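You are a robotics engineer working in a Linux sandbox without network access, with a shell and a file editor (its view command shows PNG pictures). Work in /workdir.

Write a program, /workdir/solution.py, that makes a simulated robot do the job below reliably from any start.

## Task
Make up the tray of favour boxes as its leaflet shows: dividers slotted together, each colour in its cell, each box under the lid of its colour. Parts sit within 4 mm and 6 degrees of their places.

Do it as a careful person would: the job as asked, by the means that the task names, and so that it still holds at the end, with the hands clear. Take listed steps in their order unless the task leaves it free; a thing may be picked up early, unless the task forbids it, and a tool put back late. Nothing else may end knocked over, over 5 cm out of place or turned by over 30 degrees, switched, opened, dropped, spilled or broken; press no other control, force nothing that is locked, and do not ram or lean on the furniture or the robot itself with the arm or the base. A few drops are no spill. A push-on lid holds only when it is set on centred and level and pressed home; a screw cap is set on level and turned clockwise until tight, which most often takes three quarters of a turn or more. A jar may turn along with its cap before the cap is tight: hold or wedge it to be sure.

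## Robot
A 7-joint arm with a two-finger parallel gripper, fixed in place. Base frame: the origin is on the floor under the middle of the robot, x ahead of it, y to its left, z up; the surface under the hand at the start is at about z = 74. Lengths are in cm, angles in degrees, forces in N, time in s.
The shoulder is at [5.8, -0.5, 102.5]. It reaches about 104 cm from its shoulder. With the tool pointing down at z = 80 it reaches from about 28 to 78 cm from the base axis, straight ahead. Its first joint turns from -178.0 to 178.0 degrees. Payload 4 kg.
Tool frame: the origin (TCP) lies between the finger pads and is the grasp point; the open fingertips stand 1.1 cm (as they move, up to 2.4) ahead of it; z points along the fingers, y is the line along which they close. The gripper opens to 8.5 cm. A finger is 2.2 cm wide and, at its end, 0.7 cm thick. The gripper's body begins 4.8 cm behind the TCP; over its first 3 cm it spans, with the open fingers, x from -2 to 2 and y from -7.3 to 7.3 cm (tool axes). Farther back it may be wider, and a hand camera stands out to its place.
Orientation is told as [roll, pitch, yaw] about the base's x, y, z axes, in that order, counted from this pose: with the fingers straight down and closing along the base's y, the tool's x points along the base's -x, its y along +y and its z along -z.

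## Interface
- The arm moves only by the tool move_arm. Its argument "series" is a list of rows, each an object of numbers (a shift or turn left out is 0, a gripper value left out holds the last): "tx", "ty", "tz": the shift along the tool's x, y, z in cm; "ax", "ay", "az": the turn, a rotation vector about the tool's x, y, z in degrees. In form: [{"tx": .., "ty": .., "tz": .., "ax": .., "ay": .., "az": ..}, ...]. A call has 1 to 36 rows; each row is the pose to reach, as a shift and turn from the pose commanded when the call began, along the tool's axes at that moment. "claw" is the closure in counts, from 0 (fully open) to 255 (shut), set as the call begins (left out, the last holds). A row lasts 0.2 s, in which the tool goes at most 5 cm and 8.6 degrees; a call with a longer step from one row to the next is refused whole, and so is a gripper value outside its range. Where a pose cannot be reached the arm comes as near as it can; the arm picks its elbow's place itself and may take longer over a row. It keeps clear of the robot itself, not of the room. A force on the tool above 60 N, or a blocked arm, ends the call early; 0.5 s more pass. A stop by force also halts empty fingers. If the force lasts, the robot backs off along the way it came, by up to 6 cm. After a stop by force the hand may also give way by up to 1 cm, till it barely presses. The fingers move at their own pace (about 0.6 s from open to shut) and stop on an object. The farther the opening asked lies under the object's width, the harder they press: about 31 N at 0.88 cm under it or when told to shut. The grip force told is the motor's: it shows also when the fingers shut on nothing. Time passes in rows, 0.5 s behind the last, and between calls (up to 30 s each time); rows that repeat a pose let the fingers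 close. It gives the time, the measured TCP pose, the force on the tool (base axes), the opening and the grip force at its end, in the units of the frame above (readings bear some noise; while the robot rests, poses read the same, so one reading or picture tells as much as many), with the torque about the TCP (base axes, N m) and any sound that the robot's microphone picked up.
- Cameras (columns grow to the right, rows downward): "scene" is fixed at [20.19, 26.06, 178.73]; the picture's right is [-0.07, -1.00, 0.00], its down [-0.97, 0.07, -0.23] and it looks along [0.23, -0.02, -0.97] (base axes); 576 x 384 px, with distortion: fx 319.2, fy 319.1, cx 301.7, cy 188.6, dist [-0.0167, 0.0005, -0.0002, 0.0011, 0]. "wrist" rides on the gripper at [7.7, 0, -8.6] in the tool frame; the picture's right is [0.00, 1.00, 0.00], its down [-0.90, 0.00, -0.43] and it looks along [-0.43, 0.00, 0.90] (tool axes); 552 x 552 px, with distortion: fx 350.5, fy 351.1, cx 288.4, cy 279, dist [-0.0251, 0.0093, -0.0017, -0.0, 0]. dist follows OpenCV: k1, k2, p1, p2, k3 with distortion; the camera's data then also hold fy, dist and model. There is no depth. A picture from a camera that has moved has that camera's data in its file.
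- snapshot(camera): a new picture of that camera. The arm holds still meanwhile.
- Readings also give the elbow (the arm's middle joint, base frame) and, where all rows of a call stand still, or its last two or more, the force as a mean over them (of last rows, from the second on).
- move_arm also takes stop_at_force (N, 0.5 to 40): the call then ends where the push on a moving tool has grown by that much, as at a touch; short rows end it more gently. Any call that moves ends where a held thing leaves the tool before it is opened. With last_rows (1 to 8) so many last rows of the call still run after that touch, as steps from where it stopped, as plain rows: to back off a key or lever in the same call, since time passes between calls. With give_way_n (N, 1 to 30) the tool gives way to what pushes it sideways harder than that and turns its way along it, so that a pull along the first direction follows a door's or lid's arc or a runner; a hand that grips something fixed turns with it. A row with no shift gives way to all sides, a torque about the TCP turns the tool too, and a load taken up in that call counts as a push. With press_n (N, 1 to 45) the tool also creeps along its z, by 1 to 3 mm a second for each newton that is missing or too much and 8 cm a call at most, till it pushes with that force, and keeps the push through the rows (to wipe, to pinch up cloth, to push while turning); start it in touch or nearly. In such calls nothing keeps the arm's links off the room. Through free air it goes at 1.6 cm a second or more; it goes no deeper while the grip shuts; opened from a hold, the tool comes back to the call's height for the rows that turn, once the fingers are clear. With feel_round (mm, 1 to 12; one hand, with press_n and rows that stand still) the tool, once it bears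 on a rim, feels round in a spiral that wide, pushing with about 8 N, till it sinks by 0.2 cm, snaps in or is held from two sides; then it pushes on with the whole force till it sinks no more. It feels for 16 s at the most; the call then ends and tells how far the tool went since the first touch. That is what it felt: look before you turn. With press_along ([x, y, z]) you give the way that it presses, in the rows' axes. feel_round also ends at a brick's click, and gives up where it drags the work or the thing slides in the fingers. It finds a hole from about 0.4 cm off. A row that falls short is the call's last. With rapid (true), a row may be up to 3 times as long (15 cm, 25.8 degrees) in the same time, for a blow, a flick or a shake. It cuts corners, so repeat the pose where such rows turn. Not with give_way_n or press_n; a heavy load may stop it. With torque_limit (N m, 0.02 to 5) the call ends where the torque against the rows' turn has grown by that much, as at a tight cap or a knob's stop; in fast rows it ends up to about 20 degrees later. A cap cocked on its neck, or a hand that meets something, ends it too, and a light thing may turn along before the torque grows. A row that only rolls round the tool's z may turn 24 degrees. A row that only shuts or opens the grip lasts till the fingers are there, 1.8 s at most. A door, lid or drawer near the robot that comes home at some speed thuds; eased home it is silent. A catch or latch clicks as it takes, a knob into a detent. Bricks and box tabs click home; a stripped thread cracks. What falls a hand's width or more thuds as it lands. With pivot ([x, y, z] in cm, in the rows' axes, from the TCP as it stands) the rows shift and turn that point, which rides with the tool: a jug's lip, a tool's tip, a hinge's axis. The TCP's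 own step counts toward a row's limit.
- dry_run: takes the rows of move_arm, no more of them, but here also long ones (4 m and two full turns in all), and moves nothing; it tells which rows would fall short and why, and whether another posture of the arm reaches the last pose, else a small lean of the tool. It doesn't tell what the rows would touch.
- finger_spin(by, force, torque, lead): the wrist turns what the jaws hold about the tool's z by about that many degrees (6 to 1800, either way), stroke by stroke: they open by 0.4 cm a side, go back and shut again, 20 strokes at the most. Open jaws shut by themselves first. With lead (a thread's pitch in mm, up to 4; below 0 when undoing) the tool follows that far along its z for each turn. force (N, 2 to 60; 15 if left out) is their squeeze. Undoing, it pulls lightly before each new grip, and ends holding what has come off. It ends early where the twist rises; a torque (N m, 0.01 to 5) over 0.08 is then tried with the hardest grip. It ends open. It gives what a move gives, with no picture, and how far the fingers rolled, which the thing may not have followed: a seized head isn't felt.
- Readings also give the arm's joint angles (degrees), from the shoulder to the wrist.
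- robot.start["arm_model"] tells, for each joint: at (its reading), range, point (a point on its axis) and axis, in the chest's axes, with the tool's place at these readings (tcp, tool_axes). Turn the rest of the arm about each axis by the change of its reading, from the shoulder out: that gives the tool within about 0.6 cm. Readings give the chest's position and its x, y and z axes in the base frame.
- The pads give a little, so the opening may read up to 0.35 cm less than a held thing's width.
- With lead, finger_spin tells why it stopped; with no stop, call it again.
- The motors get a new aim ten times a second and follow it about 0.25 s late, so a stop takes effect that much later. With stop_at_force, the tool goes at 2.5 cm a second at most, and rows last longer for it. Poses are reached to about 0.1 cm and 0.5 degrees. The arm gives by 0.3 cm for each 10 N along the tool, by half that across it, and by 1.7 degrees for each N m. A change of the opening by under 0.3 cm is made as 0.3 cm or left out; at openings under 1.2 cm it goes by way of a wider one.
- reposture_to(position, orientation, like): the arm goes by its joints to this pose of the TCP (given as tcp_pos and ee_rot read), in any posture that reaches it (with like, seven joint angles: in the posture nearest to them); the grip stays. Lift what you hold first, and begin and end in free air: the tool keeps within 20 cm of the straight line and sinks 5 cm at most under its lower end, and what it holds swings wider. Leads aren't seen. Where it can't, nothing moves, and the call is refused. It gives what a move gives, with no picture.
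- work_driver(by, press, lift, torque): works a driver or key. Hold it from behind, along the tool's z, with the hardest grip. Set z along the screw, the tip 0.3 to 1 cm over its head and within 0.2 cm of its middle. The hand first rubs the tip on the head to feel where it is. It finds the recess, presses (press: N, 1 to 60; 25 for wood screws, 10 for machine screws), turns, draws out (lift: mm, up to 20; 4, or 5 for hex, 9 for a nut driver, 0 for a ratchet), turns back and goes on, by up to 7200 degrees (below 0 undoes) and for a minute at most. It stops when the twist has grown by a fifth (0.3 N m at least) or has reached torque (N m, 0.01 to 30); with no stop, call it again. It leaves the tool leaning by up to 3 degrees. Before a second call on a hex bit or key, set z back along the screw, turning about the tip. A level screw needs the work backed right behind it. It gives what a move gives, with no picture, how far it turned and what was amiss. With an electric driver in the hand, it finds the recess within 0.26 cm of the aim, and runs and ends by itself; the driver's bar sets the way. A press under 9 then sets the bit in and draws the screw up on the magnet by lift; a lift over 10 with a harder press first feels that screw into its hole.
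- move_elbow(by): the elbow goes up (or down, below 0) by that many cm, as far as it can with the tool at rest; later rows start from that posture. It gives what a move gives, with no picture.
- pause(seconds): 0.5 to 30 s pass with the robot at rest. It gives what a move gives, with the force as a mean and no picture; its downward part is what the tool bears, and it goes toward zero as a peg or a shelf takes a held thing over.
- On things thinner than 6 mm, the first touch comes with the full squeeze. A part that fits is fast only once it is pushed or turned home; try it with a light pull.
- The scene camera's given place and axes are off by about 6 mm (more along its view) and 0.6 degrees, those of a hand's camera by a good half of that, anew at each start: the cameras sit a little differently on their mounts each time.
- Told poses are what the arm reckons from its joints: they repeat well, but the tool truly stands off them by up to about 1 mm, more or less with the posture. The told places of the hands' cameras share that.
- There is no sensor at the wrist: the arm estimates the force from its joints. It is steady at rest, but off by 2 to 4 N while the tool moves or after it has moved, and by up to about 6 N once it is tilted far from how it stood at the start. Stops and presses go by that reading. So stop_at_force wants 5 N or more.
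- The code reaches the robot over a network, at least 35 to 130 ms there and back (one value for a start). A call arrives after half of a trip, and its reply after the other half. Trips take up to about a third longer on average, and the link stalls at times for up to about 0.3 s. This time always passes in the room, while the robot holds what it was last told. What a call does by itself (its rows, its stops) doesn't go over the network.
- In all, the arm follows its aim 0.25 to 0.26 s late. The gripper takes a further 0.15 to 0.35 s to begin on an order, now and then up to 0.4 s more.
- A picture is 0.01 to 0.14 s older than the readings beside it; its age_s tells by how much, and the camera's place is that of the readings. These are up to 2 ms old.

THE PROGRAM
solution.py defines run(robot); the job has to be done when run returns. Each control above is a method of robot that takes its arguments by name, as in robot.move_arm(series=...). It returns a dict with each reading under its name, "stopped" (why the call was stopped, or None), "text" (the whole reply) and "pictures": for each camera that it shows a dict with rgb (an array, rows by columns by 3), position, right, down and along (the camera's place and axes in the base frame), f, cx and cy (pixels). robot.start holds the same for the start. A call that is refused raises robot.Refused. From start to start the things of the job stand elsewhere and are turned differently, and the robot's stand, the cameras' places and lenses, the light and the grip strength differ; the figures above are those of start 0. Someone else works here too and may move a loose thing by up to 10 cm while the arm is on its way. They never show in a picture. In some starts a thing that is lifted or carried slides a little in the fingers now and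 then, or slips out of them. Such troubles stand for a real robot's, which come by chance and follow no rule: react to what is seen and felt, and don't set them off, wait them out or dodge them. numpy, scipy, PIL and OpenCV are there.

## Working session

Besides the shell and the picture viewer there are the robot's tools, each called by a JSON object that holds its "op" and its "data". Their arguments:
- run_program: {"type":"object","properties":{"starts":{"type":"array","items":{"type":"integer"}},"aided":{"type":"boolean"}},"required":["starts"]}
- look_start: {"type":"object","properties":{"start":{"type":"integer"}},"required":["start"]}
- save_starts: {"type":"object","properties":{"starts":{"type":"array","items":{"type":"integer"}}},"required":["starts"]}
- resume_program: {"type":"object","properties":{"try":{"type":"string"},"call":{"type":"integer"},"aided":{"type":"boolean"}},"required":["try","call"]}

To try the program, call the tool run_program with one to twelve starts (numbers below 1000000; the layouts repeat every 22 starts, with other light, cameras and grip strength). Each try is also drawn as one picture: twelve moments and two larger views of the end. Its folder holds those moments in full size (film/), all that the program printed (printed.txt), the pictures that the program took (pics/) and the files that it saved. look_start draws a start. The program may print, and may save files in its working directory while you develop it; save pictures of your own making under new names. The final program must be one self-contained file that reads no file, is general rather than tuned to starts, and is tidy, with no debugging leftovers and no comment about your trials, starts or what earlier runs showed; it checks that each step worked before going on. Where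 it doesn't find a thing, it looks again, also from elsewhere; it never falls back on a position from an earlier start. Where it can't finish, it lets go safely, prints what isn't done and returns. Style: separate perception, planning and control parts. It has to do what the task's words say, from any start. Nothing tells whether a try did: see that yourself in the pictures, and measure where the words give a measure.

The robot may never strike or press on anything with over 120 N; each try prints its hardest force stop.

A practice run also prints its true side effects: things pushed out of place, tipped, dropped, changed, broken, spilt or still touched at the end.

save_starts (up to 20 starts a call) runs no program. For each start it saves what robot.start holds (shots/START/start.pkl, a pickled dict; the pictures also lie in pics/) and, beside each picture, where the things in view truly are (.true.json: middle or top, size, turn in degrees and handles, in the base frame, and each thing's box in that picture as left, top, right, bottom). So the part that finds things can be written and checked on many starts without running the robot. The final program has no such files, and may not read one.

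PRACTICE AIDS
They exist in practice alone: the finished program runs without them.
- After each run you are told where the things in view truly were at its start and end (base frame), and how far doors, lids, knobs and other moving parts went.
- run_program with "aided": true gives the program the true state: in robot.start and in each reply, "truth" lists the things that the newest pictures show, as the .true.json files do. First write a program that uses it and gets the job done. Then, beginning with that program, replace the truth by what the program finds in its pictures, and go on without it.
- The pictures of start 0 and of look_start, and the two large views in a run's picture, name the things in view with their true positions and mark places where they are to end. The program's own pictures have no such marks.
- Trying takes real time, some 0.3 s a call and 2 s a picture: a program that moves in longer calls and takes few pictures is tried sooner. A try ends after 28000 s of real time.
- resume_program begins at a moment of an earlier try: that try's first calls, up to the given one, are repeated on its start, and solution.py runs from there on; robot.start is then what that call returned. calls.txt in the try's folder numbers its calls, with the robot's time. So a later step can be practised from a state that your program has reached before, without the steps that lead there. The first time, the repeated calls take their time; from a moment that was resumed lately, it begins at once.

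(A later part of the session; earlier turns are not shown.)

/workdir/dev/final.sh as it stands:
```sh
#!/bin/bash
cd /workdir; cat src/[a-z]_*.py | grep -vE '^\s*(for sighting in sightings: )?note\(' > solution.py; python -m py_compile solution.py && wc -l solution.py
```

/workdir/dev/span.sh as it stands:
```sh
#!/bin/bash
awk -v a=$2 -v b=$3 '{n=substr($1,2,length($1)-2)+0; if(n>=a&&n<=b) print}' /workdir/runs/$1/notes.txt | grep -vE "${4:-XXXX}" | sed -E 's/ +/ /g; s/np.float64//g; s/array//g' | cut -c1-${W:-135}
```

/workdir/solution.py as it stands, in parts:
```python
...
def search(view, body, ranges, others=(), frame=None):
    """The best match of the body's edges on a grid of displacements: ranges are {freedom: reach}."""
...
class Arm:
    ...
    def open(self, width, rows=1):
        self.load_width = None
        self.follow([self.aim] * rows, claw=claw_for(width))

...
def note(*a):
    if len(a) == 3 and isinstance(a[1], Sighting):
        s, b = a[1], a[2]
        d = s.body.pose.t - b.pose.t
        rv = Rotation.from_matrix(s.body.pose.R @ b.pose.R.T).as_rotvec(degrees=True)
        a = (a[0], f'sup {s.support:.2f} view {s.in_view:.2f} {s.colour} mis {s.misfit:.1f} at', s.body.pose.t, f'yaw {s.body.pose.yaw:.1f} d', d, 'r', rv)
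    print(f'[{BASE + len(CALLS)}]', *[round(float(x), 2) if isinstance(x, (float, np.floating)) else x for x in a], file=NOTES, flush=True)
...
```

{"op": "run_program", "data": {"starts": [227,228,229,230,231,232,233,234], "aided": false}}

```text
start 227: the program ran to its end; ended at 978 s after 505 calls; force stops 0; side effects: none; picture: runs/047_start227/film.png
truly, at the start (base frame, cm): brown favour tray middle [37.9, 46.5, 75.2], turned 121.0 degrees; long slotted divider middle [61.9, 41.0, 76.1], turned -47.0 degrees; short slotted divider middle [56.3, 35.8, 76.1], turned -47.0 degrees; short slotted divider middle [59.1, 38.4, 76.1], turned -47.0 degrees; red favour box middle [48.3, 31.5, 76.0], turned 112.0 degrees; red favour box lid middle [55.0, 8.5, 74.8], turned 67.0 degrees; yellow favour box middle [38.4, 27.8, 76.0], turned 54.0 degrees; yellow favour box lid middle [76.2, 23.7, 74.8], turned -59.0 degrees; green favour box lid middle [49.6, 20.7, 74.8], turned 163.0 degrees; pink favour box middle [46.5, 55.3, 76.0], turned -119.0 degrees; pink favour box lid middle [72.1, 32.9, 74.8], turned 34.0 degrees; blue favour box middle [25.5, 40.3, 76.0], turned 130.0 degrees; blue favour box lid middle [73.4, 11.9, 74.8], turned 107.0 degrees; white favour box middle [21.1, 53.3, 76.0], turned -7.0 degrees; white favour box lid middle [61.5, 22.8, 74.8], turned -100.0 degrees; divider rack middle [59.1, 38.4, 74.7], turned -47.0 degrees
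truly, at the end (base frame, cm): brown favour tray middle [38.1, 46.9, 75.2], turned 120.0 degrees; short slotted divider middle [36.7, 49.3, 75.4], turned 30.0 degrees; short slotted divider middle [39.5, 44.5, 75.4], turned 30.0 degrees; red favour box lid middle [37.8, 53.0, 77.7], turned -150.0 degrees; yellow favour box lid middle [40.4, 48.3, 77.7], turned -150.0 degrees; green favour box lid middle [43.2, 43.5, 77.7], turned -60.0 degrees; pink favour box middle [33.1, 50.3, 76.3], turned -150.0 degrees; pink favour box lid middle [33.1, 50.3, 77.7], turned 30.0 degrees; blue favour box lid middle [35.9, 45.5, 77.7], turned 120.0 degrees; white favour box lid middle [38.5, 40.8, 77.7], turned -60.0 degrees; divider rack middle [59.1, 38.4, 74.7], turned -47.0 degrees; favour tray leaflet middle [76.5, 57.3, 87.3], turned -38.0 degrees
DONE {'red box': 1, 'yellow box': 1, 'red lid': 2, 'yellow lid': 1}

start 228: the program ran to its end; ended at 901 s after 458 calls; force stops 0; side effects: none; picture: runs/047_start228/film.png
truly, at the start (base frame, cm): brown favour tray middle [49.0, 22.3, 75.2], turned -53.0 degrees; long slotted divider middle [63.9, 38.5, 76.1], turned -62.0 degrees; short slotted divider middle [57.2, 34.9, 76.1], turned -62.0 degrees; short slotted divider middle [60.6, 36.7, 76.1], turned -62.0 degrees; red favour box middle [37.9, 39.8, 76.0], turned -30.0 degrees; red favour box lid middle [77.4, 1.4, 74.8], turned 5.0 degrees; yellow favour box middle [29.4, 59.4, 76.0], turned 91.0 degrees; yellow favour box lid middle [43.9, 10.6, 74.8], turned 20.0 degrees; green favour box middle [34.3, 31.7, 76.0], turned -172.0 degrees; green favour box lid middle [67.7, -4.4, 74.8], turned 36.0 degrees; pink favour box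 middle [42.4, 54.6, 76.0], turned 51.0 degrees; pink favour box lid middle [89.2, 22.0, 74.8], turned -179.0 degrees; blue favour box middle [24.2, 40.8, 76.0], turned 30.0 degrees; blue favour box lid middle [58.7, 10.0, 74.8], turned -173.0 degrees; white favour box middle [33.2, 51.7, 76.0], turned 43.0 degrees; white favour box lid middle [68.5, 23.4, 74.8], turned 40.0 degrees
truly, at the end (base frame, cm): brown favour tray middle [48.9, 22.8, 75.2], turned -53.0 degrees; red favour box lid middle [47.8, 28.8, 77.7], turned 36.0 degrees; yellow favour box lid middle [51.0, 24.6, 77.7], turned -54.0 degrees; green favour box lid middle [54.3, 20.0, 77.7], turned -54.0 degrees; pink favour box lid middle [43.4, 25.6, 77.7], turned -144.0 degrees; blue favour box lid middle [46.7, 21.3, 77.7], turned -144.0 degrees; white favour box lid middle [49.9, 16.9, 77.7], turned 37.0 degrees; divider rack middle [60.6, 36.7, 74.7], turned -62.0 degrees; favour tray leaflet middle [64.7, 61.1, 87.3], turned -38.0 degrees
DONE {'red box': 1, 'yellow box': 3, 'red lid': 1, 'yellow lid': 1}

start 229: the program ran to its end; ended at 1081 s after 554 calls; force stops 0; side effects: none; picture: runs/047_start229/film.png
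truly, at the start (base frame, cm): brown favour tray middle [48.9, 8.6, 75.2], turned 140.0 degrees; long slotted divider middle [64.4, 33.3, 76.1], turned -31.0 degrees; short slotted divider middle [60.5, 26.8, 76.1], turned -31.0 degrees; short slotted divider middle [62.4, 30.1, 76.1], turned -31.0 degrees; red favour box middle [39.1, 35.1, 76.0], turned 150.0 degrees; red favour box lid middle [84.5, 16.5, 74.8], turned 40.0 degrees; yellow favour box middle [48.9, 27.6, 76.0], turned -21.0 degrees; yellow favour box lid middle [72.4, -12.8, 74.8], turned 142.0 degrees; green favour box middle [31.7, 31.6, 76.0], turned -115.0 degrees; green favour box lid middle [76.9, 22.4, 74.8], turned 2.0 degrees; pink favour box middle [44.0, 46.3, 76.0], turned -37.0 degrees; pink favour box lid middle [63.3, 16.2, 74.8], turned -46.0 degrees; blue favour box middle [24.9, 38.9, 76.0], turned 84.0 degrees; blue favour box lid middle [70.6, 10.7, 74.8], turned 172.0 degrees; white favour box middle [55.2, 20.0, 76.0], turned -66.0 degrees; white favour box lid middle [73.3, 0.3, 74.8], turned -12.0 degrees
truly, at the end (base frame, cm): brown favour tray middle [48.7, 8.4, 75.2], turned 141.0 degrees; long slotted divider middle [48.7, 8.5, 75.4], turned -39.0 degrees; red favour box lid middle [46.2, 14.0, 77.7], turned 52.0 degrees; yellow favour box lid middle [50.3, 10.6, 77.7], turned 141.0 degrees; green favour box lid middle [54.5, 7.2, 77.7], turned -39.0 degrees; pink favour box lid middle [42.8, 9.8, 77.7], turned -39.0 degrees; blue favour box lid middle [46.9, 6.5, 77.7], turned -129.0 degrees; white favour box lid middle [51.2, 3.0, 77.7], turned -39.0 degrees; divider rack middle [62.2, 29.7, 74.7], turned -33.0 degrees
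DONE {'first short divider': 2, 'yellow box': 1, 'green box': 1, 'red lid': 2, 'pink lid': 2, 'white lid': 1}

start 230: the program ran to its end; ended at 710 s after 370 calls; force stops 0; side effects: none; picture: runs/047_start230/film.png
truly, at the start (base frame, cm): brown favour tray middle [39.6, 26.8, 75.2], turned 105.0 degrees; long slotted divider middle [64.6, 39.8, 76.1], turned -30.0 degrees; short slotted divider middle [60.8, 33.2, 76.1], turned -30.0 degrees; short slotted divider middle [62.7, 36.5, 76.1], turned -30.0 degrees; red favour box middle [29.8, 48.6, 76.0], turned -38.0 degrees; red favour box lid middle [48.0, 11.2, 74.8], turned 178.0 degrees; yellow favour box middle [26.2, 38.2, 76.0], turned 52.0 degrees; yellow favour box lid middle [69.2, 17.2, 74.8], turned -90.0 degrees; green favour box middle [38.2, 46.2, 76.0], turned 115.0 degrees; green favour box lid middle [59.6, 10.3, 74.8], turned -34.0 degrees; pink favour box middle [46.3, 56.4, 76.0], turned -112.0 degrees; pink favour box lid middle [66.7, 1.0, 74.8], turned -166.0 degrees; blue favour box middle [23.1, 53.8, 76.0], turned 127.0 degrees; blue favour box lid middle [77.0, 26.0, 74.8], turned -30.0 degrees; white favour box middle [51.3, 40.4, 76.0], turned -4.0 degrees; white favour box lid middle [53.8, 4.1, 74.8], turned 156.0 degrees
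truly, at the end (base frame, cm): brown favour tray middle [39.7, 27.2, 75.2], turned 105.0 degrees; short slotted divider middle [39.0, 29.9, 75.4], turned 15.0 degrees; red favour box lid middle [41.0, 33.2, 77.7], turned -165.0 degrees; yellow favour box lid middle [42.3, 27.9, 77.7], turned 15.0 degrees; green favour box lid middle [43.7, 22.6, 77.7], turned 104.0 degrees; pink favour box lid middle [35.8, 31.7, 77.7], turned -165.0 degrees; blue favour box lid middle [37.2, 26.5, 77.7], turned -166.0 degrees; white favour box lid middle [38.5, 21.2, 77.7], turned -165.0 degrees; divider rack middle [62.6, 36.4, 74.7], turned -30.0 degrees; favour tray leaflet middle [69.9, 58.0, 87.3], turned -40.0 degrees
DONE {'yellow box': 1, 'blue lid': 1}

start 231: the program ran to its end; ended at 793 s after 419 calls; force stops 0; side effects: none; picture: runs/047_start231/film.png
truly, at the start (base frame, cm): brown favour tray middle [40.3, 33.6, 75.2], turned 118.0 degrees; long slotted divider middle [55.1, 48.7, 76.1], turned -56.0 degrees; short slotted divider middle [48.7, 44.4, 76.1], turned -56.0 degrees; short slotted divider middle [51.9, 46.5, 76.1], turned -56.0 degrees; red favour box middle [12.9, 57.6, 76.0], turned 165.0 degrees; red favour box lid middle [54.2, 20.7, 74.8], turned 178.0 degrees; yellow favour box middle [28.0, 28.8, 76.0], turned 49.0 degrees; yellow favour box lid middle [73.8, 24.2, 74.8], turned -24.0 degrees; green favour box middle [26.8, 52.2, 76.0], turned 156.0 degrees; green favour box lid middle [60.5, 0.8, 74.8], turned -39.0 degrees; pink favour box middle [35.0, 67.3, 76.0], turned -176.0 degrees; pink favour box lid middle [65.2, 18.0, 74.8], turned -156.0 degrees; blue favour box middle [20.0, 36.9, 76.0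], turned 63.0 degrees; blue favour box lid middle [60.1, 26.2, 74.8], turned -47.0 degrees; white favour box middle [37.5, 52.2, 76.0], turned 62.0 degrees; white favour box lid middle [66.3, 34.7, 74.8], turned -159.0 degrees
truly, at the end (base frame, cm): brown favour tray middle [40.2, 34.1, 75.2], turned 118.0 degrees; short slotted divider middle [39.0, 36.6, 75.4], turned -153.0 degrees; red favour box lid middle [40.1, 40.3, 77.7], turned -153.0 degrees; yellow favour box lid middle [42.7, 35.5, 77.7], turned 118.0 degrees; green favour box lid middle [45.2, 30.5, 77.7], turned 118.0 degrees; pink favour box lid middle [35.4, 37.8, 77.7], turned -152.0 degrees; blue favour box lid middle [37.9, 33.0, 77.7], turned -62.0 degrees; white favour box lid middle [40.4, 28.2, 77.7], turned -152.0 degrees; divider rack middle [52.0, 46.6, 74.7], turned -56.0 degrees; favour tray leaflet middle [63.2, 63.1, 87.3], turned -43.0 degrees
DONE {'yellow box': 1, 'blue box': 1, 'green lid': 1}

start 232: the program ran to its end; ended at 865 s after 450 calls; force stops 0; side effects: none; picture: runs/047_start232/film.png
truly, at the start (base frame, cm): brown favour tray middle [41.3, 35.1, 75.2], turned -42.0 degrees; long slotted divider middle [52.6, 49.4, 76.1], turned -54.0 degrees; short slotted divider middle [46.5, 44.9, 76.1], turned -54.0 degrees; short slotted divider middle [49.5, 47.2, 76.1], turned -54.0 degrees; red favour box middle [31.4, 47.4, 76.0], turned 167.0 degrees; red favour box lid middle [36.7, 21.3, 74.8], turned 108.0 degrees; yellow favour box middle [22.5, 43.3, 76.0], turned 2.0 degrees; yellow favour box lid middle [76.7, 29.7, 74.8], turned 50.0 degrees; green favour box middle [38.8, 54.1, 76.0], turned 73.0 degrees; green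 favour box lid middle [56.4, 22.6, 74.8], turned -83.0 degrees; pink favour box middle [10.5, 47.9, 76.0], turned 130.0 degrees; pink favour box lid middle [69.8, 16.4, 74.8], turned 82.0 degrees; blue favour box middle [26.9, 56.7, 76.0], turned -74.0 degrees; blue favour box lid middle [62.2, 31.2, 74.8], turned -118.0 degrees; white favour box middle [23.3, 64.6, 76.0], turned 108.0 degrees; white favour box lid middle [27.5, 30.6, 74.8], turned 32.0 degrees
truly, at the end (base frame, cm): brown favour tray middle [41.5, 36.2, 75.2], turned -42.0 degrees; red favour box lid middle [39.4, 41.8, 77.7], turned 138.0 degrees; yellow favour box lid middle [43.4, 38.2, 77.7], turned -132.0 degrees; green favour box middle [47.4, 34.6, 76.3], turned -132.0 degrees; green favour box lid middle [47.4, 34.6, 77.7], turned -132.0 degrees; pink favour box middle [35.7, 37.8, 76.3], turned 139.0 degrees; pink favour box lid middle [35.7, 37.8, 77.7], turned 139.0 degrees; blue favour box middle [39.7, 34.3, 76.3], turned -131.0 degrees; blue favour box lid middle [39.7, 34.2, 77.7], turned -131.0 degrees; white favour box middle [43.8, 30.6, 76.3], turned 48.0 degrees; white favour box lid middle [43.8, 30.6, 77.7], turned 48.0 degrees; divider rack middle [49.5, 47.1, 74.7], turned -53.0 degrees; favour tray leaflet middle [67.6, 58.6, 87.3], turned -40.0 degrees
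DONE {'green box': 1, 'blue box': 1, 'yellow lid': 1, 'pink lid': 1}

start 233: the program ran to its end; ended at 1126 s after 548 calls; force stops 0; side effects: none; picture: runs/047_start233/film.png
truly, at the start (base frame, cm): brown favour tray middle [44.5, 29.7, 75.2], turned -45.0 degrees; long slotted divider middle [60.5, 45.3, 76.1], turned -55.0 degrees; short slotted divider middle [54.3, 41.0, 76.1], turned -55.0 degrees; short slotted divider middle [57.4, 43.1, 76.1], turned -55.0 degrees; red favour box middle [30.6, 39.7, 76.0], turned 52.0 degrees; red favour box lid middle [25.2, 31.8, 74.8], turned 42.0 degrees; yellow favour box middle [42.0, 56.3, 76.0], turned -141.0 degrees; yellow favour box lid middle [78.6, 14.9, 74.8], turned 64.0 degrees; green favour box middle [64.2, 16.2, 76.0], turned 9.0 degrees; green favour box lid middle [48.4, 11.4, 74.8], turned -56.0 degrees; pink favour box middle [20.6, 41.6, 76.0], turned 167.0 degrees; pink favour box lid middle [66.9, 30.6, 74.8], turned 10.0 degrees; blue favour box middle [34.9, 48.2, 76.0], turned 46.0 degrees; blue favour box lid middle [71.6, 7.3, 74.8], turned 15.0 degrees; white favour box middle [40.2, 18.1, 76.0], turned -120.0 degrees; white favour box lid middle [61.0, 1.0, 74.8], turned -74.0 degrees
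truly, at the end (base frame, cm): brown favour tray middle [44.8, 29.6, 75.2], turned -45.0 degrees; red favour box lid middle [43.0, 35.3, 77.7], turned 45.0 degrees; yellow favour box lid middle [46.8, 31.5, 77.7], turned -135.0 degrees; green favour box lid middle [50.6, 27.6, 77.7], turned 135.0 degrees; pink favour box lid middle [39.1, 31.5, 77.7], turned 45.0 degrees; blue favour box lid middle [43.0, 27.6, 77.7], turned 45.0 degrees; white favour box lid middle [46.8, 23.8, 77.7], turned 45.0 degrees; divider rack middle [57.5, 43.2, 74.7], turned -55.0 degrees; favour tray leaflet middle [63.9, 62.4, 87.3], turned -43.0 degrees
DONE {'long divider': 1, 'second short divider': 2, 'red box': 1, 'yellow box': 1, 'blue box': 1, 'yellow lid': 1, 'green lid': 1, 'white lid': 1}

start 234: the program ran to its end; ended at 895 s after 463 calls; force stops 0; side effects: none; picture: runs/047_start234/film.png
truly, at the start (base frame, cm): brown favour tray middle [48.5, 20.2, 75.2], turned -135.0 degrees; long slotted divider middle [60.3, 37.5, 76.1], turned -46.0 degrees; short slotted divider middle [54.8, 32.2, 76.1], turned -46.0 degrees; short slotted divider middle [57.6, 34.8, 76.1], turned -46.0 degrees; red favour box middle [39.9, 60.4, 76.0], turned -133.0 degrees; red favour box lid middle [69.2, 3.6, 74.8], turned 19.0 degrees; yellow favour box middle [37.1, 27.5, 76.0], turned -138.0 degrees; yellow favour box lid middle [84.4, 13.4, 74.8], turned -116.0 degrees; green favour box middle [36.1, 51.1, 76.0], turned -127.0 degrees; green favour box lid middle [55.9, 0.7, 74.8], turned -56.0 degrees; pink favour box middle [26.5, 34.2, 76.0], turned -64.0 degrees; pink favour box lid middle [64.7, 23.6, 74.8], turned -102.0 degrees; blue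 favour box middle [30.3, 41.9, 76.0], turned -115.0 degrees; blue favour box lid middle [71.2, 15.5, 74.8], turned 169.0 degrees; white favour box middle [58.4, 13.5, 76.0], turned 116.0 degrees; white favour box lid middle [71.6, 28.3, 74.8], turned 53.0 degrees
truly, at the end (base frame, cm): brown favour tray middle [48.7, 20.5, 75.2], turned -136.0 degrees; short slotted divider middle [46.8, 18.6, 75.4], turned -45.0 degrees; red favour box lid middle [54.5, 22.4, 77.7], turned 45.0 degrees; yellow favour box lid middle [50.6, 18.6, 77.7], turned -46.0 degrees; green favour box lid middle [46.6, 14.8, 77.7], turned 44.0 degrees; pink favour box lid middle [50.9, 26.2, 77.7], turned -137.0 degrees; blue favour box lid middle [46.9, 22.5, 77.7], turned -46.0 degrees; white favour box lid middle [42.9, 18.6, 77.7], turned 44.0 degrees; divider rack middle [57.6, 34.8, 74.7], turned -46.0 degrees; favour tray leaflet middle [67.7, 58.5, 87.3], turned -41.0 degrees
DONE {'red box': 1, 'yellow box': 1, 'green lid': 1, 'blue lid': 1}
```

```bash
cd /workdir && cat runs/047_*/notes.txt | grep -c SIDEWAYS; for r in runs/047_*; do echo -n "$r: "; grep -E "SETBACK" $r/notes.txt | grep -v "jaws are empty" | cut -c1-90 | tr '\n' ';'; echo; done; cat runs/047_*/notes.txt | grep -A4 SIDEWAYS | grep -E "(box|tray) sup" | sed -E 's/.*(box|tray) sup ([0-9.]+) view ([0-9.]+).*/\1 \2 \3/' | sort | tr '\n' ';'
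```

```text
58
runs/047_start227: [272] SETBACK red lid the red lid caught at the mouth of its place;
runs/047_start228: 
runs/047_start229: [54] SETBACK first short divider the first short divider has shifted;[339] SETBACK red lid the red lid caught at the mouth of its place;
runs/047_start230: 
runs/047_start231: 
runs/047_start232: 
runs/047_start233: [317] SETBACK blue box the blue box has slid in the fingers;
runs/047_start234: 
box 0.97 0.70;box 0.97 0.71;box 0.98 0.69;box 0.99 0.67;box 0.99 0.67;box 0.99 0.69;box 0.99 0.70;box 0.99 0.71;box 0.99 0.76;box 1.00 0.66;box 1.00 0.68;box 1.00 0.69;box 1.00 0.69;box 1.00 0.69;box 1.00 0.69;box 1.00 0.69;box 1.00 0.70;box 1.00 0.71;box 1.00 0.72;box 1.00 0.73;box 1.00 0.76;box 1.00 0.79;box 1.00 0.80;tray 0.96 0.46;tray 0.96 0.53;tray 0.97 0.38;tray 0.97 0.45;tray 0.98 0.24;tray 0.98 0.32;tray 0.98 0.47;tray 0.98 0.52;tray 0.99 0.41;tray 0.99 0.44;tray 0.99 0.44;tray 0.99 0.46;tray 0.99 0.47;tray 0.99 0.59;tray 1.00 0.34;tray 1.00 0.36;tray 1.00 0.36;tray 1.00 0.36;tray 1.00 0.38;tray 1.00 0.42;tray 1.00 0.44;tray 1.00 0.47;tray 1.00 0.56;tray 1.00 0.67;
```

```bash
cd /workdir && W=160 bash dev/span.sh 047_start227 255 305 'XXX' | grep -vE "(green|pink|blue|white|yellow) (lid|box) sup|divider sup" | head -40; echo; W=160 bash dev/span.sh 047_start229 325 372 'XXX' | grep -vE "(green|pink|blue|white|yellow) (lid|box) sup|divider sup" | head -40
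```

```text
[255] loaded tray 0.84 [0.05 0.05 0.01] -0.17 10 [0.25, 0.36, 0.44, 0.45, 0.45, 0.49, 0.5, 0.52, 0.52, 0.62, 0.76, 0.78, 0.78, 0.79, 0.79, 0.79, 0.82, 0.83, 0.8
[255] fallen 0.54 0.76
[255] fallen red lid 0.76 [32.46 47.9 79.09] 0.27
[255] ===== red lid (0, ([-60.88, 0.24, 0.12]), (6.5))
[257] red lid sup 1.00 view 1.00 red mis 0.2 at [32.48 47.86 78.3 ] yaw 29.1 d [ 0.01 -0.04 0.01] r [-0. -0. -0.]
[258] settle [ 0.01 0.07 -0. ] 0.34
[259] feel True [ 0.04 -0.02 0. ] [-0.5, -0.5, -0.2]
[260] gripped 5.16 10.1
[263] in hand sup 0.97 view 0.71 red mis 0.2 at [31.62 49.32 79.93] yaw -59.8 d [-0.04 -0.02 -0.03] r [-0.12 -0.12 0.03]
[263] loaded tray 0.76 [-0.01 -0.01 0.01] -0.07 10 
[263] red box sup 0.99 view 1.00 red mis 0.7 at [37.33 52.71 74.26] yaw -60.2 d [0.02 0.02 0.01] r [-0. 0. -0.38]
[265] settle [-0.01 0.06 -0.01] 0.22
[266] settle [-0.01 0.07 -0.01] 0.12
[267] settle [ 0.02 -0.06 0.01] 0.12
[268] in hand sup 0.96 view 0.71 red mis 0.2 at [37.36 53.01 79.16] yaw -59.9 d [-0.04 -0.02 -0.02] r [ 0.02 -0.23 0.04]
[269] feel False [0.09 0.33 0.77] [-0.2, -0.2, -2.5]
[270] feel False [0.18 0.33 0.59] [0.5, -0.4, -0.1]
[271] feel False [0.14 0.09 0.56] [-1.1, 0.9, -1.0]
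[272] feel False [0.2 0.22 0.48] [0.4, -0.1, 0.3]
[272] SETBACK red lid the red lid caught at the mouth of its place
[275] in hand sup 1.00 view 0.74 red mis 0.9 at [26.25 41.44 84.33] yaw 14.9 d [ 0.01 -0.07 -0.01] r [-1.61 -0.44 0.11]
[276] settle [-0.17 -0.2 -0. ] 0.77
[277] settle [-0.02 0.02 0. ] 0.86
[278] feel False [0.03 0.1 0.63] [-0.5, 0.6, 1.1]
[279] feel False [0.03 0.1 0.6 ] [-0.3, -1.2, 0.1]
[291] loaded tray 0.9 [0.01 0.03 0.03] 0.13 10 [0.44, 0.47, 0.48, 0.52, 0.54, 0.56, 0.6, 0.62, 0.77, 0.84, 0.85, 0.85, 0.85, 0.85, 0.85, 0.85, 0.9, 0.9, 0.9, 0.
[291] red lid sup 0.99 view 1.00 red mis 0.1 at [26.17 41.54 74. ] yaw 14.9 d [0. 0.2 0. ] r [-0. 0. -0.11]
[291] red lid sup 1.00 view 1.00 red mis 0.1 at [26.17 41.56 74. ] yaw 14.9 d [0.01 0.22 0. ] r [-0. -0. -0.07]
[291] red lid sup 0.99 view 1.00 red mis 0.2 at [26.17 41.56 74. ] yaw 15.0 d [ 0. 0.21 -0. ] r [ 0. 0. -0.02]
[291] red lid sup 1.00 view 0.32 None mis inf at [26.22 41.56 74. ] yaw 14.7 d [0.05 0.21 0. ] r [-0. 0. -0.3]
[291] ===== red lid (0, ([104.97, -0. , 0. ]), (6.5))
[295] red lid sup 1.00 view 1.00 red mis 0.2 at [26.18 41.56 74.01] yaw 14.9 d [0.01 0.01 0.01] r [ 0. 0. -0.05]
[296] settle [-0.07 -0.15 -0. ] 0.9
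[297] settle [0.01 0.03 0. ] 0.9
[298] feel True [ 0.06 0.09 -0.04] [-0.8, 0.4, -0.9]
[299] gripped 5.16 11.0
[302] in hand sup 0.99 view 0.71 red mis 0.2 at [31.67 49.58 79.95] yaw 119.9 d [-0. -0. -0.13] r [-0.16 -0.44 -0.17]
[302] loaded tray 0.68 [-0.03 -0.03 0.01] -0.0 10 
[302] red box sup 1.00 view 1.00 red mis 0.7 at [37.41 52.85 74.28] yaw -59.8 d [0.11 0.13 0.01] r [-0. 0. 0.23]
[304] settle [-0.13 -0.03 -0.02] 1.03

[325] loaded tray 0.8 [-0.05 0.03 -0.01] 0.23 10 [0.41, 0.45, 0.49, 0.5, 0.51, 0.51, 0.51, 0.53, 0.74, 0.74, 0.74, 0.74, 0.74, 0.75, 0.75, 0.76, 0.79, 0.79, 0.8
[325] fallen 0.53 0.75
[325] fallen red lid 0.75 [51.56 8.22 79.08] 0.22
[325] ===== red lid (0, ([132.34, -0.2 , -0.09]), (6.5))
[328] red lid sup 0.99 view 1.00 red mis 0.2 at [51.54 8.12 78.3 ] yaw 132.2 d [-0.02 -0.09 0.01] r [ 0. 0. -0.14]
[329] settle [0.03 0.02 0. ] 0.18
[330] feel True [ 0.03 0.02 -0.01] [-1.7, 1.1, 2.0]
[331] gripped 5.2 8.9
[331] SIDEWAYS [50.06 9.72 79.8 ] 1.56
[334] in hand sup 0.87 view 0.74 red mis 0.2 at [50.16 9.85 79.9 ] yaw -129.2 d [ 0.1 0.15 -0.04] r [ 1.26 -1.12 0.12]
[334] loaded tray 0.81 [ 0.05 -0.05 0. ] -0.13 10 
[334] red box sup 0.99 view 0.67 red mis 1.8 at [46.23 13.74 74.25] yaw 50.5 d [-0.15 0.01 0. ] r [ 0. 0. -0.36]
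[336] settle [-0.03 -0.03 -0. ] 0.13
[337] in hand sup 0.91 view 0.84 red mis 0.4 at [46.4 13.42 79.17] yaw -130.2 d [ 0.19 0.06 -0.05] r [ 1.27 -0.88 -0.32]
[338] feel False [ 0.04 -0.37 0.82] [-1.0, 0.8, 1.4]
[339] feel False [ 0.11 -0.49 0.79] [0.3, 0.6, 1.7]
[339] SETBACK red lid the red lid caught at the mouth of its place
[342] in hand sup 0.96 view 0.72 red mis 0.9 at [47.23 28.12 84.1 ] yaw 165.3 d [-0.03 -0.05 -0.28] r [-0.58 -1.97 0.05]
[343] settle [ 0.04 0.01 -0. ] 0.74
[344] feel False [-0.06 -0.03 0.65] [-1.8, 0.1, 1.7]
[345] feel False [-0.05 -0.06 0.64] [-1.3, 0.3, 1.2]
[356] loaded tray 0.88 [-0.05 0.12 0.01] 0.08 10 [0.24, 0.42, 0.48, 0.6, 0.6, 0.6, 0.63, 0.63, 0.83, 0.83, 0.83, 0.83, 0.83, 0.83, 0.84, 0.84, 0.88, 0.88, 0.88,
[356] red lid sup 1.00 view 0.71 red mis 0.1 at [47.46 27.93 74. ] yaw 165.3 d [ 0. -0.03 0. ] r [ 0. -0. 0.27]
[356] red lid sup 1.00 view 1.00 red mis 0.2 at [47.39 27.96 74. ] yaw 165.4 d [-0.06 -0. 0. ] r [ 0. -0. 0.4]
[356] red lid sup 0.00 view 0.00 None mis inf at [47.45 27.96 74. ] yaw 165.0 d [0. 0. 0.] r [0. 0. 0.]
[356] red lid sup 1.00 view 0.22 red mis 1.9 at [47.42 28.03 74. ] yaw 165.3 d [-0.03 0.07 0. ] r [ 0. -0. 0.27]
[356] ===== red lid (0, ([-104.46, -0. , 0. ]), (6.5))
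[358] red lid sup 1.00 view 1.00 red mis 0.1 at [47.45 27.94 74.02] yaw 165.5 d [0.04 0. 0.01] r [-0. 0. -0.07]
[359] settle [0.13 0.04 0. ] 0.91
[360] settle [0.03 0.07 0. ] 0.91
[361] settle [0.03 0.07 0. ] 0.91
[362] feel True [-0.09 -0.09 -0.13] [-0.6, -0.1, 3.3]
[363] gripped 5.2 9.3
[363] SIDEWAYS [49.87 9.75 79.68] 1.46
[366] in hand sup 1.00 view 0.74 red mis 0.2 at [49.91 9.75 80.11] yaw 140.9 d [ 0.07 0.01 -0.04] r [ 0.51 -0.23 0.03]
[366] loaded tray 0.87 [0.07 0.06 0.01] 0.22 10 
[366] red box sup 1.00 view 0.76 red mis 2.2 at [46.21 13.88 74.25] yaw 52.8 d [-0.01 -0.01 0. ] r [-0. 0. 2.01]
[368] settle [0.02 0.05 0. ] 0.68
[369] in hand sup 1.00 view 0.74 red mis 0.6 at [45.93 13.79 79.22] yaw 142.6 d [ 0.08 0.01 -0.03] r [ 0.5 -0.24 0.09]
[370] feel True [-0.04 -0.12 0.02] [0.1, -0.2, 0.4]
```

```bash
cd /workdir && python3 - <<'EOF'
import glob,re,numpy as np
out={0:[],1:[]}
for f in glob.glob('runs/04[47]_*/notes.txt'):
    L=open(f).read().split('\n'); side=0
    for i,l in enumerate(L):
        if '=====' in l: side=0
        if 'SIDEWAYS' in l: side=1
        m=re.search(r'box sup ([\d.]+) view ([\d.]+) \w+ mis ([\d.]+).* d \[([^\]]*)\] r \[([^\]]*)\]',l)
        if m and i>2 and 'in hand' in L[i-2] and 'loaded tray' in L[i-1]:
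            d=np.array(m[4].split(),float); r=np.array(m[5].split(),float)
            out[side].append((np.hypot(*d[:2]),abs(r[2])))
for k,v in out.items():
    v=np.array(v); print(k,len(v),np.percentile(v,[50,90,100],axis=0).round(2).tolist())
EOF
bash dev/final.sh; python3 tmp/lint.py; awk 'length>120' solution.py | head -3; grep -c "note(" solution.py; cp solution.py old/final_ctx9.py; cp -r src old/src_ctx9
```

```text
0 41 [[0.03, 0.34], [0.14, 0.8], [0.26, 1.46]]
1 40 [[0.05, 0.2], [0.13, 0.55], [0.17, 2.01]]
2388 solution.py
0
```

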